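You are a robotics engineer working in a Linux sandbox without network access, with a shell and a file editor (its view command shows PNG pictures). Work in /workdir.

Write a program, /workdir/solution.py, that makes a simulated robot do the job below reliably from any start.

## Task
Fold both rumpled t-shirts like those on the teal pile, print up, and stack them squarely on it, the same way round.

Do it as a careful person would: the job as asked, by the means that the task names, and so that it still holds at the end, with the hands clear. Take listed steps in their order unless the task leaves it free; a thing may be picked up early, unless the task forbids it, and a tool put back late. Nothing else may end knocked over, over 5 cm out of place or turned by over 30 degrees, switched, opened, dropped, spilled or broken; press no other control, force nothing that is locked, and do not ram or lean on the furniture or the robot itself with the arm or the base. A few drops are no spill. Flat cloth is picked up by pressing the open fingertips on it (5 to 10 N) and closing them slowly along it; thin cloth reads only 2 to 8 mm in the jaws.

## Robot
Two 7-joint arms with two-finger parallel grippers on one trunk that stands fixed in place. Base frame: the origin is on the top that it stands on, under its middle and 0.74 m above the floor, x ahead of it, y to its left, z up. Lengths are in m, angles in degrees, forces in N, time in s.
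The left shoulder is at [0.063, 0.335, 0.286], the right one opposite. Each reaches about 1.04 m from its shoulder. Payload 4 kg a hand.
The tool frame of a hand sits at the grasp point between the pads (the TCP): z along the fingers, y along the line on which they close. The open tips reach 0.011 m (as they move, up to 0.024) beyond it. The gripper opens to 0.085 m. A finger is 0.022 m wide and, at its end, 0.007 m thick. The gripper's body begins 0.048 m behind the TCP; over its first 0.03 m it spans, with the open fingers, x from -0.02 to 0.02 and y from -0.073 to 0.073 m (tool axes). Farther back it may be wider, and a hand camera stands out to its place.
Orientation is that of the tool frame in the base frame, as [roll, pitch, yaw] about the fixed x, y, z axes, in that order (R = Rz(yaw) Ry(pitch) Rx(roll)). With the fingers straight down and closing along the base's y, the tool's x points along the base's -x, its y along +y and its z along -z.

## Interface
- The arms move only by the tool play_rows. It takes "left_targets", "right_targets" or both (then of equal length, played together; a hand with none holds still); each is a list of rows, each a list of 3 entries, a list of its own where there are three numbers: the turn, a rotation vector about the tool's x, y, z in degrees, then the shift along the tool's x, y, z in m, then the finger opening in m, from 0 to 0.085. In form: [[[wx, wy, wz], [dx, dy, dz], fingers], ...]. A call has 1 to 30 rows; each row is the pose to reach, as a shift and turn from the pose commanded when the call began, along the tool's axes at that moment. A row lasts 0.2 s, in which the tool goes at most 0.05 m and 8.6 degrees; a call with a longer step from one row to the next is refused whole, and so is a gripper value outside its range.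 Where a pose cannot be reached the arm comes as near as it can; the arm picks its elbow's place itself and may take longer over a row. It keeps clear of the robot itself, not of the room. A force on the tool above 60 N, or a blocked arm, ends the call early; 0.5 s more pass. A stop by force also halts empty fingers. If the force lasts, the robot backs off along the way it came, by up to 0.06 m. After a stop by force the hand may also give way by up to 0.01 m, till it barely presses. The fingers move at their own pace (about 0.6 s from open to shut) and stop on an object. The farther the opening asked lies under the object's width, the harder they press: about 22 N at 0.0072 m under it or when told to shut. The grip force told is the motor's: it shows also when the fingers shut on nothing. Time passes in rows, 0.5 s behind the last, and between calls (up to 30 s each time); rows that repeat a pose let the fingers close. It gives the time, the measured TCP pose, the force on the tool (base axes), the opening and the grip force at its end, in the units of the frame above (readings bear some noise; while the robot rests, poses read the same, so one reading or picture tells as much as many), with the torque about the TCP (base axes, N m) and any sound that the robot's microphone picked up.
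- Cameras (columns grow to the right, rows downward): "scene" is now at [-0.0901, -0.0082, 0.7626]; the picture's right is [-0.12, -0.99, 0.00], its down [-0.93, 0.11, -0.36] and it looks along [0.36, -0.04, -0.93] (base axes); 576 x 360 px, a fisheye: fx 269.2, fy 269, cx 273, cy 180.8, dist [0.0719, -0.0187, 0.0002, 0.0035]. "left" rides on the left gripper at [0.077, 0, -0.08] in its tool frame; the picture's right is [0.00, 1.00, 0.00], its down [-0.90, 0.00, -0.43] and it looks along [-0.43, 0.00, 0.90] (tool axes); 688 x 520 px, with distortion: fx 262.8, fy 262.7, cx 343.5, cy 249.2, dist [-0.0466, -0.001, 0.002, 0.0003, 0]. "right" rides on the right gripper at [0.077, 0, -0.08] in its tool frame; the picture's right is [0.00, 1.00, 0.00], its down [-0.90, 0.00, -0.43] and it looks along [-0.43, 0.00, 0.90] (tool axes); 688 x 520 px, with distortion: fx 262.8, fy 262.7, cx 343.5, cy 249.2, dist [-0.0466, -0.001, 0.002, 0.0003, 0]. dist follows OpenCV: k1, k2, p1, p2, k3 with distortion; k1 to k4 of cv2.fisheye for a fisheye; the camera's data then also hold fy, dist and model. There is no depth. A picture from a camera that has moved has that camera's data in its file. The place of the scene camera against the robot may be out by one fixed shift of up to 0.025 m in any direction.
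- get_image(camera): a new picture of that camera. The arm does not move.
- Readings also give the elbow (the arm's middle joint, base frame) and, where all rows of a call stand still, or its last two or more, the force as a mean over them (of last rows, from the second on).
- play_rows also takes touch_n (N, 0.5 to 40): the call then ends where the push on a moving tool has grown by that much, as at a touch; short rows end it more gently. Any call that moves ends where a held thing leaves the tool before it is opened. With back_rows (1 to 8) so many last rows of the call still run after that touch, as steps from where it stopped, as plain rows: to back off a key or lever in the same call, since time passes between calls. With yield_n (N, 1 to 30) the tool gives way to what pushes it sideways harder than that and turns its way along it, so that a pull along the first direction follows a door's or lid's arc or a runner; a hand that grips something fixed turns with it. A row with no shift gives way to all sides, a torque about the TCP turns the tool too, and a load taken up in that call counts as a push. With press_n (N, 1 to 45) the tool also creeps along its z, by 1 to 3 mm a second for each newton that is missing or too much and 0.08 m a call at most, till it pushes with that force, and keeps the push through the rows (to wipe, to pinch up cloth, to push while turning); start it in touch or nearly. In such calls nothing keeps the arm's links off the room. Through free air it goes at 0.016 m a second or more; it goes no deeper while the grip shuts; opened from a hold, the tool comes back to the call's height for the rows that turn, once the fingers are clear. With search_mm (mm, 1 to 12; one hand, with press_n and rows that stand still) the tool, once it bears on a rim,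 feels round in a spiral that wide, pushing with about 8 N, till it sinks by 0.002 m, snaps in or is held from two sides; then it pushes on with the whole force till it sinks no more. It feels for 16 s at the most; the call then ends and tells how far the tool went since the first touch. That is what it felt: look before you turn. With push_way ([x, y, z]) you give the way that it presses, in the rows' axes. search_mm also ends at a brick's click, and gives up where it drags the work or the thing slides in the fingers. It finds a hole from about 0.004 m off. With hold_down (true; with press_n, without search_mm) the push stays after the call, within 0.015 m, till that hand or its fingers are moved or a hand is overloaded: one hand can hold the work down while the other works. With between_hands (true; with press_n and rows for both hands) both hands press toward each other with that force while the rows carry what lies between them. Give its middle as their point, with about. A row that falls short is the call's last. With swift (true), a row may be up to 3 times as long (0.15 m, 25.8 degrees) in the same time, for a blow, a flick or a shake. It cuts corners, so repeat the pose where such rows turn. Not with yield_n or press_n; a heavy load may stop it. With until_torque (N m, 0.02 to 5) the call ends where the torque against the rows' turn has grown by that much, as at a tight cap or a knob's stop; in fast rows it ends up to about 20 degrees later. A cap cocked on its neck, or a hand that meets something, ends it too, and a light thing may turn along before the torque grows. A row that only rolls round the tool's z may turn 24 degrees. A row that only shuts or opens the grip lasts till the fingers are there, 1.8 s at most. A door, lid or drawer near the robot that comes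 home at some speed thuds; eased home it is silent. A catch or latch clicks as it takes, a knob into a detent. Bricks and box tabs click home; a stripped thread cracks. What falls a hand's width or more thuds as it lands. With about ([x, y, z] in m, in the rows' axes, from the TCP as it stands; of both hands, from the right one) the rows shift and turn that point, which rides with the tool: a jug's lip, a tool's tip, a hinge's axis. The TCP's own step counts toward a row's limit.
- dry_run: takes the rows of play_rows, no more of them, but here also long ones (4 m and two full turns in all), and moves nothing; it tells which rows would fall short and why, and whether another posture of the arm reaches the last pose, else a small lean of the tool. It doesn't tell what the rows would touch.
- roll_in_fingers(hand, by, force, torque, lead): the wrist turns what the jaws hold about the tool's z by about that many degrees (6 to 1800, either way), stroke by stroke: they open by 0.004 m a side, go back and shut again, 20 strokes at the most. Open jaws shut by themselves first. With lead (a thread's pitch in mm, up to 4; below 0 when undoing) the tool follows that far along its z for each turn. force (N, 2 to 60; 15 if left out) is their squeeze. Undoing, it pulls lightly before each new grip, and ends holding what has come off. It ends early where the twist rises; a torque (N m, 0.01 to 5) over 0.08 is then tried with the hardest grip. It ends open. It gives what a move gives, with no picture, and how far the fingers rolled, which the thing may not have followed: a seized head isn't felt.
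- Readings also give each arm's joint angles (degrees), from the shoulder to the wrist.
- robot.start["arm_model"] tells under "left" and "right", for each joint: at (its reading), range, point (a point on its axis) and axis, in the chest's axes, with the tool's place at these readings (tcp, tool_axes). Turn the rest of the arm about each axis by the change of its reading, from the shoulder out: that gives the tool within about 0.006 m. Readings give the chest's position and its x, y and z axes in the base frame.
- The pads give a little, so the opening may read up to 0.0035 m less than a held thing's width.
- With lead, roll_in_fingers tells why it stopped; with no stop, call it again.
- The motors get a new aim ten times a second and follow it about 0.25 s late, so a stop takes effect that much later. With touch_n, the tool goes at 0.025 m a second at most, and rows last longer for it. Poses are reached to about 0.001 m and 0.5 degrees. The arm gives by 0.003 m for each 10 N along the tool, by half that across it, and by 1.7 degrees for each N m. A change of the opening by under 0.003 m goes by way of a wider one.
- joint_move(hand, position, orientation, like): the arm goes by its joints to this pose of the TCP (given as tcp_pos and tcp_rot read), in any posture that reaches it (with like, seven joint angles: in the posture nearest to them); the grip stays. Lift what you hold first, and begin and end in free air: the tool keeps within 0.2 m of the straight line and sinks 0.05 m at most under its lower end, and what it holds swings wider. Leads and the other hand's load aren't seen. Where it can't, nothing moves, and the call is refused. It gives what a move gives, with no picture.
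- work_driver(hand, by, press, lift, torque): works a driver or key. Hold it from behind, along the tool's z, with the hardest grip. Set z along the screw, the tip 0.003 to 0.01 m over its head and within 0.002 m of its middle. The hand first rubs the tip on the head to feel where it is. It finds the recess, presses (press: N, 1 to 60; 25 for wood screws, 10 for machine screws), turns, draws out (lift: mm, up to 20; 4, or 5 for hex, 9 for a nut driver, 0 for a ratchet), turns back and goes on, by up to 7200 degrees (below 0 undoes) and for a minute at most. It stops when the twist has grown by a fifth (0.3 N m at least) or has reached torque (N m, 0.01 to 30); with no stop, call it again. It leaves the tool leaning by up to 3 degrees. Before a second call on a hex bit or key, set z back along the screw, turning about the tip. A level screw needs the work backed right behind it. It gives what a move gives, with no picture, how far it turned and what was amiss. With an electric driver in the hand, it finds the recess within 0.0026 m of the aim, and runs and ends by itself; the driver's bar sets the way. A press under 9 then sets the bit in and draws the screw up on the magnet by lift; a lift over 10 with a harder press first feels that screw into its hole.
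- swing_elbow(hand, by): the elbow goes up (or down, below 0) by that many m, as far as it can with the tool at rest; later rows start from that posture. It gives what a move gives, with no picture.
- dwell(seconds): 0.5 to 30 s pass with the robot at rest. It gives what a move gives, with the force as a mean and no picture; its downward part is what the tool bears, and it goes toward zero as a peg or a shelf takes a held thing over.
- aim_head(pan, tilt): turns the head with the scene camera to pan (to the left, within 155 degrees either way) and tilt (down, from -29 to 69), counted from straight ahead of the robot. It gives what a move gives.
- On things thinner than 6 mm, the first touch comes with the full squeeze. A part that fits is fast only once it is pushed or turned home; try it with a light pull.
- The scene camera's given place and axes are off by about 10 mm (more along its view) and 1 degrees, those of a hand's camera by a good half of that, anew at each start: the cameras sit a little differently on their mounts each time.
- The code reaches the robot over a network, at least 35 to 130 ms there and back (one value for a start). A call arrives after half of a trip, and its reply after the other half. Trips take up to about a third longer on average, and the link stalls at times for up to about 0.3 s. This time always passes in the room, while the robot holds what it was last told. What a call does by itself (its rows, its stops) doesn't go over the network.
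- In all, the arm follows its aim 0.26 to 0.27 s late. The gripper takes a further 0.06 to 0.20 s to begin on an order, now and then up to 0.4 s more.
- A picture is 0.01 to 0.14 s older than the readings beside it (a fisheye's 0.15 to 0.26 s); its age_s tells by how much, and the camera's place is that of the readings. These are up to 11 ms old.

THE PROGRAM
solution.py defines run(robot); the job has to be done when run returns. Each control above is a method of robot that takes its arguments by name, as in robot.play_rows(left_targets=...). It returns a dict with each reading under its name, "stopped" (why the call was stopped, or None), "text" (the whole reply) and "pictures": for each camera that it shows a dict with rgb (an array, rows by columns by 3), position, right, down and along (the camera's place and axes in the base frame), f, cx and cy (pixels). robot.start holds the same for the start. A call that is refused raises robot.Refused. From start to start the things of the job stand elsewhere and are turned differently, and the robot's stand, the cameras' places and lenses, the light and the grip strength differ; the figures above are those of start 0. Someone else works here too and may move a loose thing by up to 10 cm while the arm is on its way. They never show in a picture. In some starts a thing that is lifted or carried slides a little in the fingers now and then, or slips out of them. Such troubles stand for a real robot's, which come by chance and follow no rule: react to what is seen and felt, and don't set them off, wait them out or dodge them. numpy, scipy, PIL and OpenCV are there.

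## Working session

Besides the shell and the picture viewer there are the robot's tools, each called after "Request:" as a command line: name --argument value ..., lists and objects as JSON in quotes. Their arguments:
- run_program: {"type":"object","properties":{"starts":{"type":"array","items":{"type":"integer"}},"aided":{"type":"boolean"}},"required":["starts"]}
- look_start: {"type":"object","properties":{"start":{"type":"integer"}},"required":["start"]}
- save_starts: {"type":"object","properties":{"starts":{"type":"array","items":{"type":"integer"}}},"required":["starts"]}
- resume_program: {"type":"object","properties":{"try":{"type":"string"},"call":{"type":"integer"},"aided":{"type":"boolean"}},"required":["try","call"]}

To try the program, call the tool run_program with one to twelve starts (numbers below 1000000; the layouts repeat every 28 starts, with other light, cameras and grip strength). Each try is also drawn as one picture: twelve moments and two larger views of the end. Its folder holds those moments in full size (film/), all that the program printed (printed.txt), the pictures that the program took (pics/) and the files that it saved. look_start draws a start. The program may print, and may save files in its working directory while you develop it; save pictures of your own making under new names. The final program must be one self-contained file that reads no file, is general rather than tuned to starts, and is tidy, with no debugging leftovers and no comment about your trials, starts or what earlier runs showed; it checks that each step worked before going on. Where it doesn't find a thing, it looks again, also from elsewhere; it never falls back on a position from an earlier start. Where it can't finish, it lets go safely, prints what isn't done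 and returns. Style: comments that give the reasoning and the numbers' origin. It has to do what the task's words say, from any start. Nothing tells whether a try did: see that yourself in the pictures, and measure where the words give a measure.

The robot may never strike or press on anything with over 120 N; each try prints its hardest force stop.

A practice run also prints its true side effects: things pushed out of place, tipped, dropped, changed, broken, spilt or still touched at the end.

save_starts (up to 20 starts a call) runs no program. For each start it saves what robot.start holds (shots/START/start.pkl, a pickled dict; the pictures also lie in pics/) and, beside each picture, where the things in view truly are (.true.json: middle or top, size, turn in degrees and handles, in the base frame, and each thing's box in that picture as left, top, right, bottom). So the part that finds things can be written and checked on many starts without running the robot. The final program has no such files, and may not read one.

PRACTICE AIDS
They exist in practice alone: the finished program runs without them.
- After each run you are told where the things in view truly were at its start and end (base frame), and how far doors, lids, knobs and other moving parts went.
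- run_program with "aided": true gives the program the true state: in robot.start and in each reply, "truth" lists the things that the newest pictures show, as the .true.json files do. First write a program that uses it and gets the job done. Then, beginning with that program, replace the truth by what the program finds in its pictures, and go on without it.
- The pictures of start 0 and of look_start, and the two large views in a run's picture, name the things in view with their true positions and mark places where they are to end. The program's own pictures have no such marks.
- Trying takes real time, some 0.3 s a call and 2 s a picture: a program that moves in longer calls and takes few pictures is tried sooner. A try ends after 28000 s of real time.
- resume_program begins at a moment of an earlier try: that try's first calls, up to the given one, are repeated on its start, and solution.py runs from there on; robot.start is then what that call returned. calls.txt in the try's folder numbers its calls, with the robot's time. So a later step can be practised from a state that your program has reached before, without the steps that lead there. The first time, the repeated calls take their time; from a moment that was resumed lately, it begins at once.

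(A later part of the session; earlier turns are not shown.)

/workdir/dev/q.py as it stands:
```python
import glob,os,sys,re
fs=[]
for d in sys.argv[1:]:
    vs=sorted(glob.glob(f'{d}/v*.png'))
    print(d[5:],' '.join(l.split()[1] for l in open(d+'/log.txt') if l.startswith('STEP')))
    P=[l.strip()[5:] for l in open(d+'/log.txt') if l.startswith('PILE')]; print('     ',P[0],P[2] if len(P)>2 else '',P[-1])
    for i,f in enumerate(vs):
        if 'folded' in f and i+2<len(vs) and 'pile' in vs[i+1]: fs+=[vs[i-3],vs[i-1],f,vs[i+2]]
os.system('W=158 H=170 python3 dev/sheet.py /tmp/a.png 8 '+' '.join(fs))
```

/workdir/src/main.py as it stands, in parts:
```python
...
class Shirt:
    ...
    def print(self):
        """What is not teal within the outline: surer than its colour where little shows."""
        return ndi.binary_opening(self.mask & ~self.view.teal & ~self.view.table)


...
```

Request:
run_program --starts '[114,117,118,119,121,122,124,126,127,128,129,138]'

```text
start 114: the program ran to its end; ended at 469 s after 239 calls; force stops 0; side effects: none; picture: runs/033_start114/film.png
truly, at the start (base frame, m): teal t-shirt middle [0.246, 0.122, 0.009]; teal t-shirt middle [0.145, -0.534, 0.009]; folded teal t-shirt middle [0.443, -0.196, 0.03], turned -89.0 degrees; folded teal t-shirt middle [0.45, -0.202, 0.01], turned -91.0 degrees
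truly, at the end (base frame, m): teal t-shirt middle [0.443, -0.194, 0.053]; teal t-shirt middle [0.443, -0.198, 0.079]; folded teal t-shirt middle [0.443, -0.196, 0.03], turned -89.0 degrees; folded teal t-shirt middle [0.45, -0.202, 0.01], turned -91.0 degrees

start 117: the program ran to its end; ended at 586 s after 300 calls; force stops 0; side effects: none; picture: runs/033_start117/film.png
truly, at the start (base frame, m): teal t-shirt middle [0.172, 0.197, 0.009]; teal t-shirt middle [0.147, -0.52, 0.009]; folded teal t-shirt middle [0.443, -0.146, 0.03], turned -89.0 degrees; folded teal t-shirt middle [0.45, -0.152, 0.01], turned -91.0 degrees
truly, at the end (base frame, m): teal t-shirt middle [0.444, -0.143, 0.052]; teal t-shirt middle [0.441, -0.139, 0.075]; folded teal t-shirt middle [0.443, -0.146, 0.03], turned -89.0 degrees; folded teal t-shirt middle [0.45, -0.152, 0.01], turned -91.0 degrees
Setback: the shirt has moved.

start 118: the program ran to its end; ended at 627 s after 328 calls; force stops 0; side effects: none; picture: runs/033_start118/film.png
truly, at the start (base frame, m): teal t-shirt middle [0.245, 0.189, 0.009]; teal t-shirt middle [0.243, -0.555, 0.009]; folded teal t-shirt middle [0.443, -0.196, 0.03], turned -89.0 degrees; folded teal t-shirt middle [0.45, -0.202, 0.01], turned -91.0 degrees
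truly, at the end (base frame, m): teal t-shirt middle [0.446, -0.199, 0.053]; teal t-shirt middle [0.444, -0.195, 0.077]; folded teal t-shirt middle [0.443, -0.196, 0.03], turned -89.0 degrees; folded teal t-shirt middle [0.45, -0.202, 0.01], turned -91.0 degrees
Setback: an arm fell short of its goal.
Setback: an arm fell short of its goal.

start 119: the program ran to its end; ended at 458 s after 242 calls; force stops 0; side effects: none; picture: runs/033_start119/film.png
truly, at the start (base frame, m): teal t-shirt middle [0.232, 0.163, 0.009]; teal t-shirt middle [0.197, -0.535, 0.009]; folded teal t-shirt middle [0.443, -0.146, 0.03], turned -89.0 degrees; folded teal t-shirt middle [0.45, -0.152, 0.01], turned -91.0 degrees
truly, at the end (base frame, m): teal t-shirt middle [0.455, -0.154, 0.054]; teal t-shirt middle [0.45, -0.148, 0.079]; folded teal t-shirt middle [0.443, -0.146, 0.03], turned -89.0 degrees; folded teal t-shirt middle [0.45, -0.152, 0.01], turned -91.0 degrees

start 121: the program ran to its end; ended at 429 s after 239 calls; force stops 0; side effects: none; picture: runs/033_start121/film.png
truly, at the start (base frame, m): teal t-shirt middle [0.143, 0.201, 0.009]; teal t-shirt middle [0.124, -0.584, 0.009]; folded teal t-shirt middle [0.393, -0.196, 0.03], turned -89.0 degrees; folded teal t-shirt middle [0.4, -0.202, 0.01], turned -91.0 degrees
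truly, at the end (base frame, m): teal t-shirt middle [0.39, -0.194, 0.053]; teal t-shirt middle [0.399, -0.192, 0.079]; folded teal t-shirt middle [0.393, -0.196, 0.03], turned -89.0 degrees; folded teal t-shirt middle [0.4, -0.202, 0.01], turned -91.0 degrees

start 122: the program ran to its end; ended at 498 s after 253 calls; force stops 0; side effects: none; picture: runs/033_start122/film.png
truly, at the start (base frame, m): teal t-shirt middle [0.181, 0.19, 0.009]; teal t-shirt middle [0.216, -0.547, 0.009]; folded teal t-shirt middle [0.443, -0.196, 0.03], turned -89.0 degrees; folded teal t-shirt middle [0.45, -0.202, 0.01], turned -91.0 degrees
truly, at the end (base frame, m): teal t-shirt middle [0.444, -0.199, 0.054]; teal t-shirt middle [0.451, -0.197, 0.076]; folded teal t-shirt middle [0.443, -0.196, 0.03], turned -89.0 degrees; folded teal t-shirt middle [0.45, -0.202, 0.01], turned -91.0 degrees

start 124: the program ran to its end; ended at 763 s after 399 calls; force stops 0; side effects: none; picture: runs/033_start124/film.png
truly, at the start (base frame, m): teal t-shirt middle [0.26, 0.193, 0.009]; teal t-shirt middle [0.241, -0.545, 0.009]; folded teal t-shirt middle [0.443, -0.196, 0.03], turned -89.0 degrees; folded teal t-shirt middle [0.45, -0.202, 0.01], turned -91.0 degrees
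truly, at the end (base frame, m): teal t-shirt middle [0.442, -0.203, 0.052]; teal t-shirt middle [0.439, -0.196, 0.077]; folded teal t-shirt middle [0.443, -0.196, 0.03], turned -89.0 degrees; folded teal t-shirt middle [0.45, -0.202, 0.01], turned -91.0 degrees
Setback: an arm fell short of its goal.
Setback: stopped in row 5 (left hand): the held thing left the tool; the commanded pose is now the measured one.
Setback: the shirt stayed on a finger.
Setback: stopped in row 3 (right hand): the held thing left the tool; the commanded pose is now the measured one.

start 126: the program ran to its end; ended at 490 s after 252 calls; force stops 0; side effects: none; picture: runs/033_start126/film.png
truly, at the start (base frame, m): teal t-shirt middle [0.229, 0.203, 0.009]; teal t-shirt middle [0.158, -0.559, 0.009]; folded teal t-shirt middle [0.443, -0.196, 0.03], turned -89.0 degrees; folded teal t-shirt middle [0.45, -0.202, 0.01], turned -91.0 degrees
truly, at the end (base frame, m): teal t-shirt middle [0.449, -0.2, 0.053]; teal t-shirt middle [0.445, -0.193, 0.076]; folded teal t-shirt middle [0.443, -0.196, 0.03], turned -89.0 degrees; folded teal t-shirt middle [0.45, -0.202, 0.01], turned -91.0 degrees

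start 127: the program ran to its end; ended at 427 s after 215 calls; force stops 0; side effects: none; picture: runs/033_start127/film.png
truly, at the start (base frame, m): teal t-shirt middle [0.208, 0.198, 0.009]; teal t-shirt middle [0.198, -0.513, 0.009]; folded teal t-shirt middle [0.443, -0.196, 0.03], turned -89.0 degrees; folded teal t-shirt middle [0.45, -0.202, 0.01], turned -91.0 degrees
truly, at the end (base frame, m): teal t-shirt middle [0.443, -0.199, 0.052]; teal t-shirt middle [0.44, -0.196, 0.077]; folded teal t-shirt middle [0.442, -0.196, 0.03], turned -89.0 degrees; folded teal t-shirt middle [0.449, -0.202, 0.01], turned -91.0 degrees

start 128: the program ran to its end; ended at 471 s after 239 calls; force stops 0; side effects: none; picture: runs/033_start128/film.png
truly, at the start (base frame, m): teal t-shirt middle [0.202, 0.123, 0.009]; teal t-shirt middle [0.148, -0.538, 0.009]; folded teal t-shirt middle [0.443, -0.196, 0.03], turned -89.0 degrees; folded teal t-shirt middle [0.45, -0.202, 0.01], turned -91.0 degrees
truly, at the end (base frame, m): teal t-shirt middle [0.439, -0.195, 0.052]; teal t-shirt middle [0.44, -0.195, 0.075]; folded teal t-shirt middle [0.443, -0.196, 0.03], turned -89.0 degrees; folded teal t-shirt middle [0.45, -0.202, 0.01], turned -91.0 degrees

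start 129: the program ran to its end; ended at 459 s after 238 calls; force stops 0; side effects: none; picture: runs/033_start129/film.png
truly, at the start (base frame, m): teal t-shirt middle [0.244, 0.206, 0.009]; teal t-shirt middle [0.249, -0.577, 0.009]; folded teal t-shirt middle [0.443, -0.196, 0.03], turned -89.0 degrees; folded teal t-shirt middle [0.45, -0.202, 0.01], turned -91.0 degrees
truly, at the end (base frame, m): teal t-shirt middle [0.443, -0.201, 0.052]; teal t-shirt middle [0.44, -0.195, 0.077]; folded teal t-shirt middle [0.443, -0.196, 0.03], turned -89.0 degrees; folded teal t-shirt middle [0.45, -0.202, 0.01], turned -91.0 degrees

start 138: the program ran to its end; ended at 477 s after 241 calls; force stops 0; side effects: none; picture: runs/033_start138/film.png
truly, at the start (base frame, m): teal t-shirt middle [0.228, 0.173, 0.009]; teal t-shirt middle [0.146, -0.528, 0.009]; folded teal t-shirt middle [0.443, -0.146, 0.03], turned -89.0 degrees; folded teal t-shirt middle [0.45, -0.152, 0.01], turned -91.0 degrees
truly, at the end (base frame, m): teal t-shirt middle [0.44, -0.145, 0.052]; teal t-shirt middle [0.442, -0.147, 0.078]; folded teal t-shirt middle [0.443, -0.146, 0.03], turned -89.0 degrees; folded teal t-shirt middle [0.45, -0.152, 0.01], turned -91.0 degrees
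```

```bash
cd /workdir; cp /tmp/final_029.py solution.py; for d in runs/033_start*; do echo "== $d"; cat $d/printed.txt; grep ^STEP $d/log.txt | awk '{printf "%s ",$2}'; echo; done
```

```text
== runs/033_start114
rumpled open flat drawn1 drawn2 drawn3 drawn4 flats flatss foldedss rumpled open flat drawn1 drawn2 flats flatss foldedss 
== runs/033_start117
Setback: the shirt has moved.
rumpled open flat drawn1 drawn2 flats flatss foldedss rumpled open open flat open flat open flat drawn1 drawn2 drawn3 drawn4 flats flatss foldedss 
== runs/033_start118
Setback: an arm fell short of its goal.
Setback: an arm fell short of its goal.
rumpled open flat drawn1 drawn2 drawn3 drawn4 flats flats open flat flat drawn1 drawn2 drawn3 flats flatss foldedss rumpled open flat drawn1 drawn2 flats flatss foldedss 
== runs/033_start119
rumpled open flat drawn1 drawn2 flats flatss foldedss rumpled open flat drawn1 drawn2 drawn3 drawn4 flats flatss foldedss 
== runs/033_start121
rumpled open flat drawn1 drawn2 drawn3 drawn4 flats flatss foldedss rumpled open flat drawn1 drawn2 flats flatss foldedss 
== runs/033_start122
rumpled open flat drawn1 drawn2 drawn3 drawn4 drawn5 flats flatss foldedss rumpled open flat drawn1 drawn2 flats flatss foldedss 
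== runs/033_start124
Setback: an arm fell short of its goal.
Setback: stopped in row 5 (left hand): the held thing left the tool; the commanded pose is now the measured one.
Setback: the shirt stayed on a finger.
Setback: stopped in row 3 (right hand): the held thing left the tool; the commanded pose is now the measured one.
rumpled open flat drawn1 drawn2 drawn3 drawn4 flats flats open flat open rumpled rumpled open flat drawn1 drawn2 drawn3 flats flatss foldedss rumpled open flat drawn1 drawn2 flats flatss foldedss 
== runs/033_start126
rumpled open flat drawn1 drawn2 drawn3 flats flatss foldedss rumpled open flat drawn1 drawn2 drawn3 drawn4 flats flatss foldedss 
== runs/033_start127
rumpled open flat drawn1 drawn2 flats flatss foldedss rumpled open flat drawn1 drawn2 flats flatss foldedss 
== runs/033_start128
rumpled open flat drawn1 drawn2 drawn3 drawn4 flats flatss foldedss rumpled open flat drawn1 drawn2 flats flatss foldedss 
== runs/033_start129
rumpled open flat drawn1 drawn2 flats flatss foldedss rumpled open flat drawn1 drawn2 drawn3 drawn4 flats flatss foldedss 
== runs/033_start138
rumpled open flat drawn1 drawn2 drawn3 drawn4 flats flatss foldedss rumpled open flat drawn1 drawn2 flats flatss foldedss 
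```

```bash
cd /workdir; cat dev/ends.py dev/sheet.py; python3 - <<'E'
import cv2,glob,numpy as np
rows=[]
for d in sorted(glob.glob('runs/033_start*')):
    fs=sorted(glob.glob(d+'/v*_pile.png'),key=lambda f:int(f.split('/v')[-1].split('_')[0]))
    print(d,len(fs),cv2.imread(fs[0]).shape)
E
python3 dev/q.py runs/033_start* | cut -c1-200 | head -50; python3 dev/ends.py runs/033_start*
```

```text
# the two large end views of each try, cropped round the marked shirts
import sys,cv2,numpy as np
T=[]
for d in sorted(sys.argv[1:],key=lambda d:int(d.split('start')[1])):
    im=cv2.imread(d+'/film.png')[600:]
    for half in (im[:,:640],im[:,640:]):
        m=(half[...,0]>200)&(half[...,2]>200)&(half[...,1]<80); P=np.argwhere(m)
        cy,cx=((P.min(0)+P.max(0))//2) if len(P) else (200,320); r=max(70,int((P.max(0)-P.min(0)).max()*0.7)) if len(P) else 190
        t=cv2.resize(np.pad(half,((300,300),(300,300),(0,0)))[cy+300-r:cy+300+r,cx+300-r:cx+300+r],(250,250),interpolation=cv2.INTER_CUBIC)
        T.append(cv2.putText(t,d.split('start')[1],(4,20),0,0.7,(255,255,255),2))
T+=[np.zeros_like(T[0])]*(-len(T)%6)
cv2.imwrite('/tmp/a.png',np.vstack([np.hstack(T[i:i+6]) for i in range(0,len(T),6)]))
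import sys,glob,cv2,numpy as np,os
# usage: sheet.py out cols item...  item = run dir (all its v pictures from the 'first'-th on, one row) or a glob
out,cols=sys.argv[1],int(sys.argv[2])
W,H=int(os.environ.get('W',280)),int(os.environ.get('H',300)); skip=int(os.environ.get('SKIP',1))
def tile(f):
    c=np.zeros((H,W,3),'u1')
    if f is None: return c
    im=cv2.imread(f); b=os.path.basename(f)
    if b.startswith('v') and not os.environ.get('FULL'):
        hsv=cv2.cvtColor(im,cv2.COLOR_BGR2HSV); m=((hsv[...,0]>70)&(hsv[...,0]<100)&(hsv[...,1]>90)).astype('u1')
        n,l,st,ce=cv2.connectedComponentsWithStats(m); want=(360,130) if 'pile' in b else (210,200)
        ok=[k for k in range(1,n) if st[k,4]>2500] or [0]
        k=min(ok,key=lambda k:np.hypot(*(ce[k]-want))); x,y,w,h,_=st[k]; r=80 if 'pile' in b or ('folded' in b and max(w,h)<140) else 125
        cx,cy=x+w//2,y+h//2; rh=int(r*H/W); im=np.pad(im,((200,200),(200,200),(0,0)))[cy+200-rh:cy+200+rh,cx+200-r:cx+200+r]
    s=min(W/im.shape[1],H/im.shape[0]); im=cv2.resize(im,None,fx=s,fy=s,interpolation=cv2.INTER_CUBIC)[:H,:W]
    c[:im.shape[0],:im.shape[1]]=im
    cv2.putText(c,f.split('/')[-2].split('start')[1]+' '+b[:-4],(3,14),0,0.5,(255,255,255),1); return c
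fs=[]
for p in sys.argv[3:]:
    if os.path.isdir(p):
        g=sorted(glob.glob(p+'/v*.png'))[skip:]
        g=[f for i,f in enumerate(g) if not('pile' in f and i and 'folded' in g[i-1] and i+1<len(g) and not os.environ.get('ALL'))]
        fs+=g+[None]*(-len(g)%cols)
    else: fs+=sorted(glob.glob(p))
fs+=[None]*(-len(fs)%cols); ims=[tile(f) for f in fs]
cv2.imwrite(out,np.vstack([np.hstack(ims[i:i+cols]) for i in range(0,len(ims),cols)]))
runs/033_start114 5 (420, 710, 3)
runs/033_start117 5 (420, 710, 3)
runs/033_start118 5 (420, 710, 3)
runs/033_start119 5 (420, 710, 3)
runs/033_start121 5 (420, 710, 3)
runs/033_start122 5 (420, 710, 3)
runs/033_start124 5 (420, 710, 3)
runs/033_start126 5 (420, 710, 3)
runs/033_start127 5 (420, 710, 3)
runs/033_start128 5 (420, 710, 3)
runs/033_start129 5 (420, 710, 3)
runs/033_start138 5 (420, 710, 3)
033_start114 rumpled open flat drawn1 drawn2 drawn3 drawn4 flats flatss foldedss rumpled open flat drawn1 drawn2 flats flatss foldedss
      [0.442, -0.197, 0.795, 0.183, 0.166] [0.446, -0.198, 0.945, 0.177, 0.159] [0.446, -0.2, 0.266, 0.174, 0.169]
033_start117 rumpled open flat drawn1 drawn2 flats flatss foldedss rumpled open open flat open flat open flat drawn1 drawn2 drawn3 drawn4 flats flatss foldedss
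      [0.441, -0.148, 0.469, 0.185, 0.168] [0.446, -0.148, 3.405, 0.182, 0.169] [0.449, -0.145, 0.387, 0.178, 0.181]
033_start118 rumpled open flat drawn1 drawn2 drawn3 drawn4 flats flats open flat flat drawn1 drawn2 drawn3 flats flatss foldedss rumpled open flat drawn1 drawn2 flats flatss foldedss
      [0.442, -0.2, 1.041, 0.184, 0.167] [0.448, -0.203, 2.575, 0.181, 0.173] [0.453, -0.196, 2.487, 0.18, 0.173]
033_start119 rumpled open flat drawn1 drawn2 flats flatss foldedss rumpled open flat drawn1 drawn2 drawn3 drawn4 flats flatss foldedss
      [0.441, -0.149, 1.566, 0.188, 0.17] [0.45, -0.155, -0.535, 0.191, 0.17] [0.452, -0.155, 0.018, 0.181, 0.173]
033_start121 rumpled open flat drawn1 drawn2 drawn3 drawn4 flats flatss foldedss rumpled open flat drawn1 drawn2 flats flatss foldedss
      [0.391, -0.199, 0.379, 0.186, 0.168] [0.4, -0.198, 2.842, 0.189, 0.168] [0.403, -0.196, 1.05, 0.18, 0.175]
033_start122 rumpled open flat drawn1 drawn2 drawn3 drawn4 drawn5 flats flatss foldedss rumpled open flat drawn1 drawn2 flats flatss foldedss
      [0.442, -0.2, 0.27, 0.188, 0.17] [0.447, -0.203, 1.032, 0.184, 0.174] [0.454, -0.201, 3.515, 0.184, 0.181]
033_start124 rumpled open flat drawn1 drawn2 drawn3 drawn4 flats flats open flat open rumpled rumpled open flat drawn1 drawn2 drawn3 flats flatss foldedss rumpled open flat drawn1 drawn2 flats flatss 
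      [0.44, -0.196, -0.012, 0.183, 0.166] [0.445, -0.198, -0.849, 0.179, 0.163] [0.443, -0.196, -1.048, 0.18, 0.161]
033_start126 rumpled open flat drawn1 drawn2 drawn3 flats flatss foldedss rumpled open flat drawn1 drawn2 drawn3 drawn4 flats flatss foldedss
      [0.442, -0.201, 0.62, 0.188, 0.17] [0.451, -0.204, 2.431, 0.192, 0.172] [0.451, -0.199, 4.345, 0.181, 0.169]
033_start127 rumpled open flat drawn1 drawn2 flats flatss foldedss rumpled open flat drawn1 drawn2 flats flatss foldedss
      [0.441, -0.197, 0.529, 0.187, 0.17] [0.445, -0.197, 0.84, 0.184, 0.168] [0.446, -0.196, 2.572, 0.186, 0.185]
033_start128 rumpled open flat drawn1 drawn2 drawn3 drawn4 flats flatss foldedss rumpled open flat drawn1 drawn2 flats flatss foldedss
      [0.442, -0.197, 0.947, 0.184, 0.166] [0.445, -0.195, 1.9, 0.175, 0.173] [0.445, -0.194, 1.777, 0.173, 0.167]
033_start129 rumpled open flat drawn1 drawn2 flats flatss foldedss rumpled open flat drawn1 drawn2 drawn3 drawn4 flats flatss foldedss
      [0.441, -0.198, -0.084, 0.186, 0.168] [0.445, -0.201, 0.578, 0.179, 0.181] [0.444, -0.199, 0.719, 0.174, 0.172]
033_start138 rumpled open flat drawn1 drawn2 drawn3 drawn4 flats flatss foldedss rumpled open flat drawn1 drawn2 flats flatss foldedss
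      [0.441, -0.149, 0.802, 0.189, 0.171] [0.445, -0.148, 1.532, 0.181, 0.169] [0.446, -0.149, 0.23, 0.179, 0.171]
```

View /tmp/a.png

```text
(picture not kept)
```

```bash
cd /workdir; grep -v "^FIT\|^SLEEVE\|^left_\|^right_\|^chest\|^head\|joints allow\|^PROGRESS" runs/033_start124/log.txt | sed 's/STATE=.*//; s/real=[0-9]* //; s/position=.*like=[^|]*//' | awk '/STEP flats /{f=1} f{print} /STEP flat /{n++; if(f&&n>2) exit}' | cut -c1-250
```

```text
STEP flats v09_flats.png call=101 t=181.7 area=0.088 print=0.0000 
 #102 t=186.0  |l13 [0.301 0.278 0.079] F[0.4 0.3 0.1] w=29.7 g=0 j[18 21 9 137 -8 28 -2] |r13 [0.558 0.181 0.075] F[-0.7 -0.6 0.7] w=30.4 g=0 j[61 63 29 51 -16 61 -42]
 #104 t=188.2  |l3 [0.302 0.278 0.028] F[0.1 -0.1 0.6] w=29.7 g=0 j[15 31 6 139 -14 15 3] |r3 [0.556 0.186 0.031] F[0.4 -0.6 0.5] w=30.4 g=0 j[62 66 28 52 -16 55 -43]
 #105 t=190.7 press_n=7.0 |l9 [0.303 0.278 0.026] F[-0.1 0.4 7.6] w=2.7 g=22 j[14 32 5 139 -14 15 4] |r9 [0.559 0.187 0.028] F[-0.6 -1.1 8.4] w=6.2 g=2 j[61 66 28 52 -16 55 -43]
PINCH flats [[0.301, 0.278, 180.044, -5.0, 0.0], [0.563, 0.185, 180.044, 15.0, 0.0]] w [2.7, 6.2]
 #106 t=193.2  |l10 [0.296 0.092 0.109] F[0.1 0.0 0.3] w=2.7 g=22 j[69 20 21 130 1 25 -51] |r10 [0.556 0.125 0.049] F[0.2 0.3 0.1] w=3.7 g=22 j[60 58 27 66 -16 49 -37]
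     !! left hand out of reach, approached as far as the arm can: row 8 (row 8: the arm would meet the other arm; short by 0.032 m and 0.0 degrees)
AT SETBACK t: 193.2
left hand out of reach, approached as far as the arm can: row 8 (row 8: the arm would meet the other arm; short by 0.032 m and 0.0 degrees)
PRINT Setback: an arm fell short of its goal.
 #110 t=195.0  |l1 [0.296 0.091 0.097] F[0.0 -0.4 0.6] w=2.7 g=22 j[69 22 21 131 1 22 -51] |r1 [0.556 0.125 0.049] F[0.3 -0.5 0.0] w=3.7 g=22 j[60 58 27 67 -16 48 -37]
 #111 t=196.8  |l4 [0.296 0.092 0.147] F[1.1 -0.1 0.3] w=34.7 g=0 j[72 14 24 128 4 33 -53] |r4 [0.556 0.125 0.099] F[0.9 0.2 0.0] w=34.5 g=0 j[60 54 28 65 -14 54 -38]
 #112 t=197.7  |l12 [0.296 0.09 0.147] F[-0.8 -0.1 0.4] w=34.7 g=0 j[70 14 22 126 2 35 -50] |r12 [0.555 0.125 0.121] F[0.8 0.4 -0.1] w=34.5 g=0 j[60 53 28 64 -14 56 -38]
     !! left hand out of reach, approached as far as the arm can: row 1 (row 1: the arm would meet the other arm; short by 0.002 m and 4.0 degrees)
AT SETBACK t: 197.7
left hand out of reach, approached as far as the arm can: row 1 (row 1: the arm would meet the other arm; short by 0.002 m and 4.0 degrees)
 #116 t=201.6  |l11 [0.331 0.088 0.445] F[-0.3 1.2 0.6] w=85.1 g=0 j[63 4 20 77 2 95 -42] |r11 [0.39 -0.197 0.294] F[-0.7 -0.7 -0.2] w=85.0 g=0 j[51 4 31 105 -1 66 -20]
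 #117 t=204.8 hand=right |l0 [0.331 0.088 0.445] F[-0.3 -0.5 -0.2] w=85.1 g=0 j[63 4 20 77 2 95 -42] |r0 [0.39 -0.196 0.293] F[1.1 0.2 -0.2] w=85.0 g=0 j[27 5 4 105 2 66 -23]
STEP flats v12_flats.png call=118 t=204.8 area=0.060 print=0.0000 
 #119 t=211.8  |l29 [0.231 0.141 0.077] F[-0.3 1.2 0.1] w=40.3 g=0 j[50 20 4 140 -3 20 -42] |r29 [0.241 0.015 0.075] F[0.0 -0.4 0.3] w=40.5 g=0 j[20 54 -40 96 4 61 123]
 #120 t=213.0  |l3 [0.231 0.142 0.026] F[-0.2 0.3 -0.2] w=40.3 g=0 j[48 31 1 142 -5 7 -41] |r3 [0.24 0.015 0.03] F[-0.3 0.7 0.6] w=40.0 g=0 j[21 59 -38 96 6 56 124]
 #121 t=215.9 press_n=7.0 |l9 [0.232 0.139 0.026] F[-0.5 -2.6 8.2] w=5.0 g=22 j[48 31 1 142 -5 6 -41] |r9 [0.237 0.018 0.029] F[-0.2 3.9 9.4] w=5.3 g=15 j[21 59 -39 96 7 55 123]
PINCH flats [[0.23, 0.14, 178.152, 0.0, 0.0], [0.226, 0.016, 358.152, 35.0, 0.0]] w [5.0, 5.3]
 #122 t=222.6  |l30 [0.385 0.165 0.354] F[-0.2 -10.7 -1.0] w=5.0 g=22 j[41 7 17 90 -2 83 -23] |r30 [0.383 0.006 0.354] F[1.1 10.2 -0.9] w=4.0 g=22 j[46 18 -3 76 4 82 -49]
 #123 t=224.2  |l5 [0.543 0.178 0.471] F[-1.0 -13.4 -1.1] w=4.9 g=22 j[28 27 23 42 -11 108 -11] |r5 [0.537 0.017 0.471] F[1.0 12.1 -0.4] w=4.1 g=22 j[44 31 2 38 12 96 -39]
 #124 t=225.3 touch_n=1.5 |l20 [0.542 0.176 0.471] F[-0.6 -7.6 -1.9] w=4.6 g=22 j[28 27 23 42 -11 108 -11] |r20 [0.534 0.02 0.471] F[1.5 8.7 0.2] w=4.0 g=22 j[44 30 2 39 12 95 -39]
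     !! stopped in row 3 (right hand): the force on the tool changed by as much as was asked; the commanded pose now lies on the row's line, as far along as the tool got
SPAN 0.151
 #125 t=229.5  |l17 [0.206 0.175 0.038] F[-1.3 -7.9 0.9] w=4.6 g=22 j[40 31 7 139 -27 26 -9] |r17 [0.194 0.022 0.041] F[0.5 7.9 -0.1] w=4.0 g=22 j[81 34 5 123 19 22 -95]
 #126 t=232.2  |l4 [0.206 0.179 0.088] F[-0.2 0.3 0.3] w=35.4 g=0 j[45 21 13 137 -19 37 -17] |r4 [0.192 0.017 0.089] F[0.5 -0.9 0.8] w=34.8 g=0 j[79 27 2 121 16 32 -91]
 #127 t=234.8  |l10 [0.248 0.185 0.445] F[0.4 0.4 0.6] w=35.4 g=0 j[58 -13 11 92 7 98 -47] |r10 [0.246 -0.012 0.444] F[0.6 -0.2 0.8] w=34.8 g=0 j[61 6 -2 75 5 96 -63]
 #130 t=237.9  |l7 [0.332 0.084 0.443] F[-0.4 0.4 -0.1] w=85.1 g=0 j[56 5 12 76 3 95 -44] |r7 [0.387 -0.195 0.294] F[-1.2 0.3 -0.4] w=85.4 g=0 j[37 4 14 105 2 66 -24]
STEP open v13_open.png call=131 t=237.9 area=0.078 print=0.0000 
 #132 t=241.0  |l11 [0.499 0.188 0.078] F[0.2 -0.5 1.2] w=40.4 g=0 j[28 38 16 102 -14 43 0] |r11 [0.482 0.005 0.082] F[0.1 0.0 0.0] w=40.4 g=0 j[46 44 12 85 -10 52 -36]
 #134 t=242.5  |l3 [0.499 0.186 0.027] F[-0.1 -0.4 2.8] w=40.6 g=1 j[28 43 15 103 -17 36 3] |r3 [0.482 0.005 0.029] F[-0.1 0.1 0.4] w=40.4 g=0 j[45 49 11 87 -11 45 -35]
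 #135 t=244.9 press_n=7.0 |l9 [0.5 0.185 0.028] F[0.1 -3.6 5.9] w=4.0 g=22 j[28 43 14 103 -17 36 3] |r9 [0.484 0.008 0.026] F[-0.8 3.1 7.2] w=4.4 g=6 j[45 50 11 86 -12 45 -35]
PINCH open [[0.5, 0.186, 174.352, 0.0, 0.0], [0.482, 0.004, 174.352, 0.0, 0.0]] w [4.0, 4.4]
 #136 t=249.2  |l14 [0.255 0.171 0.472] F[-0.3 -0.6 -0.3] w=4.0 g=22 j[49 -7 8 83 1 105 -41] |r14 [0.254 0.003 0.47] F[0.6 1.0 -0.3] w=4.1 g=6 j[65 11 7 64 -1 106 -58]
 #137 t=250.4 touch_n=1.5 |l16 [0.254 0.176 0.472] F[0.0 -1.9 0.1] w=4.0 g=22 j[49 -8 9 83 1 105 -40] |r16 [0.255 -0.003 0.471] F[-0.6 2.0 -0.3] w=4.4 g=6 j[64 11 7 64 -1 105 -58]
     !! stopped in row 3 (right hand): the force on the tool changed by as much as was asked; the commanded pose now lies on the row's line, as far along as the tool got
SPAN 0.174
 #138 t=254.7  |l18 [0.563 0.176 0.035] F[-1.3 -1.5 -0.5] w=4.0 g=22 j[29 42 14 106 -12 19 -10] |r18 [0.562 -0.0 0.035] F[0.7 1.7 -0.4] w=4.1 g=6 j[46 50 14 87 -3 32 -35]
 #139 t=256.5  |l4 [0.564 0.177 0.086] F[-0.6 0.3 -0.4] w=34.8 g=0 j[31 37 16 104 -10 26 -11] |r4 [0.562 -0.001 0.084] F[0.3 0.3 -0.5] w=35.3 g=0 j[47 45 15 86 -2 38 -35]
 #140 t=259.9  |l13 [0.246 0.188 0.442] F[-0.1 -0.3 0.3] w=34.8 g=0 j[51 -14 6 93 5 96 -44] |r13 [0.247 -0.013 0.443] F[0.1 0.5 -0.4] w=35.3 g=0 j[68 6 6 76 4 96 -62]
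 #143 t=263.1  |l7 [0.331 0.088 0.444] F[-0.6 0.2 0.0] w=85.2 g=0 j[50 4 6 77 3 95 -44] |r7 [0.389 -0.195 0.296] F[0.0 -0.5 -0.3] w=85.3 g=0 j[44 4 22 105 1 67 -23]
STEP flat v14_flat.png call=144 t=263.1 area=0.085 print=0.0000 
 #145 t=266.4  |l10 [0.246 0.171 0.077] F[0.3 0.6 0.2] w=40.1 g=0 j[36 21 0 138 -9 25 -37] |r10 [0.28 -0.038 0.08] F[0.5 0.9 0.1] w=40.1 g=0 j[61 28 11 120 -10 32 -33]
 #147 t=267.9  |l3 [0.246 0.17 0.027] F[0.4 -0.2 0.8] w=41.3 g=0 j[33 31 -3 141 -11 12 -35] |r3 [0.279 -0.039 0.028] F[-0.7 -0.1 0.3] w=40.1 g=0 j[59 36 8 122 -12 23 -31]
 #148 t=270.4 press_n=7.0 |l9 [0.248 0.169 0.028] F[-0.3 -2.4 8.2] w=8.1 g=4 j[34 31 -3 141 -11 11 -35] |r9 [0.28 -0.036 0.026] F[0.3 2.1 6.5] w=4.5 g=13 j[59 36 8 122 -12 22 -31]
PINCH flat [[0.244, 0.17, 189.819, -5.0, 0.0], [0.28, -0.038, 189.819, 0.0, 0.0]] w [8.1, 4.5]
 #149 t=274.1  |l15 [0.545 0.19 0.471] F[-0.2 -0.8 0.0] w=4.4 g=21 j[24 27 17 41 -7 108 -12] |r15 [0.54 0.004 0.469] F[-0.4 0.2 0.3] w=4.0 g=22 j[46 35 20 30 -4 104 -32]
 #150 t=275.6 touch_n=1.5 |l18 [0.546 0.202 0.471] F[-0.3 -1.4 0.3] w=4.4 g=21 j[23 26 16 42 -7 108 -10] |r18 [0.54 -0.009 0.47] F[0.5 1.5 0.1] w=4.0 g=22 j[45 33 20 33 -3 102 -31]
     !! stopped in row 5 (left hand): the force on the tool changed by as much as was asked; the commanded pose now lies on the row's line, as far along as the tool got
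SPAN 0.206
 #151 t=279.8  |l17 [0.202 0.197 0.038] F[-0.6 -1.2 0.4] w=4.4 g=21 j[30 31 -1 142 -19 22 -12] |r17 [0.196 -0.008 0.038] F[0.1 1.2 -0.5] w=4.0 g=22 j[73 33 9 124 -12 23 -55]
 #152 t=281.6  |l4 [0.202 0.198 0.088] F[-0.4 0.3 0.1] w=35.6 g=0 j[33 20 3 139 -15 35 -17] |r4 [0.195 -0.008 0.089] F[0.8 -1.0 0.1] w=34.9 g=0 j[76 26 12 123 -9 33 -57]
 #153 t=284.4  |l10 [0.247 0.186 0.444] F[0.3 -0.4 -0.4] w=35.6 g=0 j[44 -13 2 93 4 97 -42] |r10 [0.249 -0.015 0.445] F[0.1 0.8 -0.1] w=34.9 g=0 j[74 6 14 75 3 97 -60]
 #156 t=286.8  |l7 [0.333 0.086 0.444] F[-0.2 -1.6 0.1] w=85.4 g=0 j[45 5 0 76 4 95 -44] |r7 [0.389 -0.197 0.295] F[0.0 -0.1 0.4] w=85.3 g=0 j[50 4 29 105 0 67 -21]
STEP open v15_open.png call=157 t=286.8 area=0.087 print=0.0000 
 #158 t=289.8  |l11 [0.528 0.177 0.078] F[0.3 0.6 0.5] w=40.4 g=0 j[22 40 6 95 -5 45 -4] |r11 [0.495 -0.018 0.079] F[-0.1 -0.4 0.3] w=40.3 g=0 j[52 46 28 86 -25 54 -26]
 #160 t=291.2  |l3 [0.528 0.178 0.027] F[0.3 -0.1 0.6] w=40.4 g=0 j[21 45 5 97 -6 38 -3] |r3 [0.494 -0.018 0.027] F[-0.5 0.9 0.3] w=40.3 g=0 j[50 51 26 88 -27 48 -24]
 #161 t=293.6 press_n=7.0 |l9 [0.53 0.176 0.028] F[-0.6 -2.5 6.8] w=8.2 g=3 j[21 45 5 97 -6 38 -3] |r9 [0.496 -0.015 0.026] F[0.8 1.7 6.7] w=5.0 g=6 j[50 51 25 88 -27 47 -24]
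PINCH open [[0.528, 0.178, 170.059, 0.0, 0.0], [0.494, -0.016, 170.059, 0.0, 0.0]] w [8.2, 5.0]
 #162 t=295.1  |l14 [0.515 0.174 0.132] F[1.6 -2.1 4.8] w=0.1 g=10 j[22 33 6 95 -5 51 -6] |r14 [0.486 -0.011 0.131] F[1.1 2.2 5.2] w=4.6 g=5 j[53 41 28 85 -21 59 -29]
     !! stopped in row 5 (left hand): the held thing left the tool; the commanded pose is now the measured one
AT SETBACK t: 295.1
stopped in row 5 (left hand): the held thing left the tool; the commanded pose is now the measured one
PRINT Setback: stopped in row 5 (left hand): the held thing left the tool; the commanded pose is now the measured one.
 #166 t=296.1  |l1 [0.514 0.176 0.128] F[-0.4 -0.1 0.0] w=0.1 g=10 j[22 34 6 95 -5 52 -6] |r1 [0.485 -0.014 0.094] F[0.0 0.5 0.2] w=4.6 g=5 j[52 44 26 86 -22 55 -28]
 #167 t=298.8  |l4 [0.515 0.176 0.179] F[-0.5 0.8 -0.6] w=34.6 g=0 j[22 30 6 91 -4 59 -6] |r4 [0.486 -0.015 0.144] F[-0.6 -1.0 0.2] w=35.1 g=0 j[52 40 28 83 -20 62 -29]
 #168 t=301.4  |l9 [0.334 0.086 0.444] F[-1.1 0.3 -0.7] w=85.4 g=0 j[44 5 0 76 4 95 -44] |r9 [0.388 -0.198 0.293] F[-0.5 0.4 0.2] w=85.1 g=0 j[53 4 32 106 0 66 -21]
 #169 t=303.8 hand=right |l0 [0.334 0.085 0.444] F[0.6 0.1 0.3] w=85.4 g=0 j[44 5 0 76 3 96 -44] |r0 [0.389 -0.198 0.292] F[0.6 1.0 0.7] w=85.1 g=0 j[28 4 6 105 2 66 -23]
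STEP rumpled v17_rumpled.png call=170 t=303.8 area=0.080 print=0.0000 
 #171 t=309.7  |l21 [0.373 0.166 0.079] F[0.5 -0.3 -0.2] w=40.5 g=0 j[26 28 -1 122 1 31 15] |r21 [0.202 -0.016 0.08] F[0.5 0.1 -0.6] w=40.0 g=0 j[51 28 -20 123 18 31 53]
 #172 t=311.1  |l3 [0.374 0.166 0.027] F[-0.2 0.1 0.6] w=40.5 g=0 j[26 35 -1 124 1 21 15] |r3 [0.202 -0.015 0.028] F[0.3 0.5 0.6] w=40.0 g=0 j[55 36 -14 125 23 21 48]
 #173 t=313.7 press_n=7.0 |l9 [0.374 0.164 0.028] F[-1.2 -0.2 7.2] w=4.6 g=21 j[26 35 -1 124 1 21 15] |r9 [0.203 -0.013 0.026] F[1.5 0.8 8.0] w=7.6 g=3 j[56 36 -14 126 23 20 48]
PINCH rumpled [[0.374, 0.166, 136.618, 0.0, 0.0], [0.202, -0.016, 316.618, 0.0, 0.0]] w [4.6, 7.6]
 #174 t=319.5  |l25 [0.542 0.208 0.474] F[-0.3 -1.6 1.3] w=4.0 g=22 j[20 25 10 44 -3 106 -12] |r25 [0.54 -0.015 0.471] F[0.2 1.1 0.0] w=3.4 g=18 j[42 32 12 34 2 102 -32]
 #175 t=321.1 touch_n=1.5 |l14 [0.542 0.222 0.474] F[-0.1 -2.7 0.1] w=4.0 g=22 j[18 24 10 45 -3 106 -10] |r14 [0.54 -0.028 0.47] F[0.9 3.4 0.9] w=3.4 g=18 j[42 30 12 37 2 101 -31]
     !! stopped in row 5 (left hand): the force on the tool changed by as much as was asked; the commanded pose now lies on the row's line, as far along as the tool got
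SPAN 0.244
 #176 t=325.2  |l17 [0.202 0.218 0.039] F[0.3 -1.8 0.6] w=4.0 g=22 j[20 33 -5 139 -12 27 -14] |r17 [0.196 -0.027 0.04] F[-0.2 2.0 0.7] w=3.4 g=18 j[68 32 3 128 -4 20 -62]
 #177 t=327.0  |l4 [0.202 0.22 0.089] F[-0.4 0.3 -0.3] w=35.2 g=0 j[20 23 -4 137 -10 39 -15] |r4 [0.196 -0.027 0.091] F[-0.2 1.0 -0.3] w=34.8 g=0 j[69 24 4 126 -3 30 -62]
 #178 t=329.6  |l10 [0.248 0.186 0.445] F[-0.8 -0.1 -0.2] w=35.2 g=0 j[30 -13 -8 92 2 97 -38] |r10 [0.249 -0.012 0.443] F[0.1 -0.1 -1.0] w=35.1 g=0 j[66 7 4 75 4 97 -62]
PRINT Setback: the shirt stayed on a finger.
 #181 t=334.1  |l14 [0.334 0.353 0.055] F[0.1 1.3 0.4] w=35.2 g=0 j[-1 26 5 137 -7 17 12] |r14 [0.335 0.182 0.053] F[-0.8 -0.2 0.7] w=35.1 g=0 j[66 51 9 75 -8 54 -56]
 #182 t=336.3 press_n=14.0 hold_down=True |r8 [0.336 0.186 0.026] F[0.1 0.0 13.8] w=36.8 g=2 j[66 54 8 76 -9 51 -55]
 #183 t=338.9  |l10 [0.334 0.352 0.446] F[0.1 -1.1 -0.3] w=35.2 g=0 j[4 -5 8 86 1 99 4]
 #184 t=340.1  |l12 [0.334 0.352 0.446] F[-0.7 0.4 0.2] w=35.2 g=0 j[4 -5 8 86 1 99 4] |r12 [0.337 0.185 0.066] F[-0.4 -1.0 3.1] w=35.0 g=0 j[66 50 8 75 -8 55 -56]
     !! stopped in row 3 (right hand): the held thing left the tool; the commanded pose is now the measured one
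AT SETBACK t: 340.1
stopped in row 3 (right hand): the held thing left the tool; the commanded pose is now the measured one
PRINT Setback: stopped in row 3 (right hand): the held thing left the tool; the commanded pose is now the measured one.
 #188 t=344.1  |l12 [0.333 0.089 0.444] F[0.2 0.0 0.2] w=85.2 g=0 j[28 5 -18 76 5 95 -46] |r12 [0.387 -0.195 0.295] F[-0.1 0.5 0.0] w=85.0 g=0 j[38 4 15 105 1 67 -23]
 #190 t=346.3  |l3 [0.24 0.074 0.444] F[-0.7 0.1 -0.7] w=85.2 g=0 j[33 1 -22 81 0 98 -55] |r3 [0.387 -0.195 0.296] F[-0.7 1.0 -1.2] w=85.0 g=0 j[38 4 15 105 1 67 -23]
STEP rumpled v19_rumpled.png call=191 t=346.3 area=0.076 print=0.0000 
 #192 t=352.8  |l25 [0.175 0.16 0.077] F[0.0 -0.3 0.7] w=40.4 g=0 j[26 25 -21 138 -2 30 -39] |r25 [0.147 -0.084 0.08] F[0.5 -0.2 -0.2] w=40.2 g=0 j[61 21 -12 138 11 23 93]
 #193 t=354.1  |l3 [0.174 0.16 0.029] F[0.7 -0.6 1.3] w=40.4 g=0 j[29 34 -17 140 0 18 -40] |r3 [0.148 -0.084 0.029] F[0.2 0.5 0.9] w=40.2 g=0 j[66 31 -5 140 16 10 89]
 #194 t=356.5 press_n=7.0 |l9 [0.175 0.158 0.029] F[0.1 -1.2 6.2] w=4.9 g=22 j[29 34 -17 140 0 18 -40] |r9 [0.148 -0.082 0.028] F[0.5 2.7 8.0] w=8.3 g=4 j[66 31 -6 141 16 9 89]
PINCH rumpled [[0.168, 0.16, 175.276, -15.0, 0.0], [0.148, -0.082, 355.276, 0.0, 0.0]] w [4.9, 8.3]
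 #195 t=363.1  |l30 [0.542 0.206 0.472] F[0.0 -3.2 0.3] w=4.9 g=22 j[14 26 -2 43 2 107 -15] |r30 [0.538 -0.01 0.471] F[-0.6 4.1 -0.5] w=4.1 g=18 j[46 33 21 32 -4 104 -30]
 #196 t=364.4 touch_n=1.5 |l15 [0.542 0.21 0.473] F[0.0 -3.3 0.3] w=4.9 g=22 j[14 25 -2 43 2 107 -14] |r15 [0.538 -0.013 0.471] F[-0.6 3.4 -0.2] w=4.1 g=18 j[46 32 21 34 -4 102 -30]
     !! stopped in row 3 (left hand): the force on the tool changed by as much as was asked; the commanded pose now lies on the row's line, as far along as the tool got
SPAN 0.218
 #197 t=368.5  |l17 [0.203 0.208 0.039] F[0.6 -3.1 1.8] w=4.9 g=22 j[20 31 -12 142 -4 21 -28] |r17 [0.199 -0.012 0.041] F[0.8 3.9 4.5] w=4.1 g=18 j[74 32 10 125 -12 23 -55]
 #198 t=371.9  |l4 [0.202 0.208 0.088] F[0.2 -0.2 -0.1] w=34.8 g=0 j[19 21 -13 139 -5 34 -28] |r4 [0.198 -0.016 0.088] F[1.0 -0.4 -0.1] w=34.4 g=0 j[76 26 13 124 -10 32 -57]
 #199 t=375.3  |l10 [0.249 0.184 0.443] F[0.2 0.3 -0.9] w=34.8 g=0 j[23 -12 -13 92 0 97 -36] |r10 [0.25 -0.012 0.444] F[0.9 0.3 0.2] w=34.4 g=0 j[74 6 14 75 3 97 -60]
 #202 t=378.4  |l7 [0.332 0.084 0.442] F[0.5 0.2 -0.4] w=85.3 g=0 j[28 6 -20 76 6 95 -47] |r7 [0.39 -0.194 0.295] F[0.7 -0.4 -0.2] w=85.1 g=0 j[51 4 29 105 0 66 -22]
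STEP open v20_open.png call=203 t=378.4 area=0.065 print=0.0000 
 #204 t=381.4  |l10 [0.363 0.234 0.08] F[0.0 -0.4 2.0] w=40.4 g=0 j[13 25 -6 128 5 27 -41] |r10 [0.425 0.047 0.078] F[-0.5 -0.2 -0.1] w=40.0 g=0 j[58 44 21 88 -19 51 -12]
 #206 t=382.8  |l3 [0.365 0.234 0.028] F[0.1 -0.5 1.5] w=40.8 g=0 j[15 33 -4 130 7 17 -42] |r3 [0.425 0.048 0.026] F[1.0 0.0 0.6] w=40.0 g=0 j[58 49 20 90 -22 45 -10]
 #207 t=385.2 press_n=7.0 |l9 [0.366 0.233 0.028] F[0.8 -1.1 8.3] w=3.3 g=22 j[14 33 -4 130 6 16 -42] |r9 [0.425 0.052 0.026] F[-1.8 4.3 8.9] w=6.4 g=7 j[57 49 19 90 -22 44 -10]
PINCH open [[0.364, 0.234, 198.435, 0.0, 0.0], [0.426, 0.048, 198.435, 0.0, 0.0]] w [3.3, 6.4]
 #208 t=389.2  |l13 [0.256 0.17 0.474] F[0.7 -1.4 -0.3] w=2.9 g=22 j[18 -7 -18 82 -2 105 -36] |r13 [0.257 0.005 0.473] F[-0.6 -0.3 -1.0] w=4.8 g=4 j[79 13 29 62 -6 107 -53]
 #209 t=391.3 touch_n=1.5 |l16 [0.255 0.197 0.473] F[0.7 -1.0 0.5] w=2.9 g=22 j[16 -9 -14 84 -2 105 -30] |r16 [0.257 -0.021 0.472] F[0.1 1.0 -0.1] w=4.8 g=4 j[79 9 28 67 -4 106 -53]
     !! stopped in row 8 (left hand): the force on the tool changed by as much as was asked; the commanded pose now lies on the row's line, as far along as the tool got
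SPAN 0.213
 #210 t=396.3  |l18 [0.562 0.194 0.035] F[-0.5 -0.9 0.2] w=2.9 g=22 j[18 42 0 107 15 18 -31] |r18 [0.563 -0.02 0.036] F[-0.1 1.4 0.4] w=4.8 g=4 j[52 50 26 90 -21 32 -19]
 #211 t=398.2  |l4 [0.562 0.195 0.085] F[0.0 -0.2 -0.3] w=34.9 g=0 j[16 36 -2 105 14 26 -29] |r4 [0.563 -0.02 0.086] F[-0.6 -0.6 0.4] w=34.8 g=0 j[53 45 29 89 -19 38 -21]
 #212 t=402.2  |l13 [0.249 0.186 0.445] F[-0.2 0.2 -0.5] w=34.9 g=0 j[19 -13 -16 92 0 97 -34] |r13 [0.248 -0.014 0.444] F[-0.2 -0.6 0.5] w=34.8 g=0 j[85 6 26 76 2 96 -59]
 #215 t=405.3  |l7 [0.332 0.087 0.445] F[-0.1 -0.5 0.6] w=85.2 g=0 j[24 6 -24 76 6 95 -47] |r7 [0.388 -0.196 0.296] F[0.7 0.2 -0.5] w=85.3 g=0 j[66 4 46 106 -1 67 -20]
 #216 t=409.1 hand=right |l0 [0.332 0.087 0.444] F[-0.5 -0.1 -0.3] w=85.2 g=0 j[24 6 -24 76 6 95 -47] |r0 [0.389 -0.196 0.296] F[-0.3 0.4 -0.5] w=85.3 g=0 j[25 4 2 104 2 67 -25]
STEP flat v21_flat.png call=217 t=409.1 area=0.101 print=0.0000 
```

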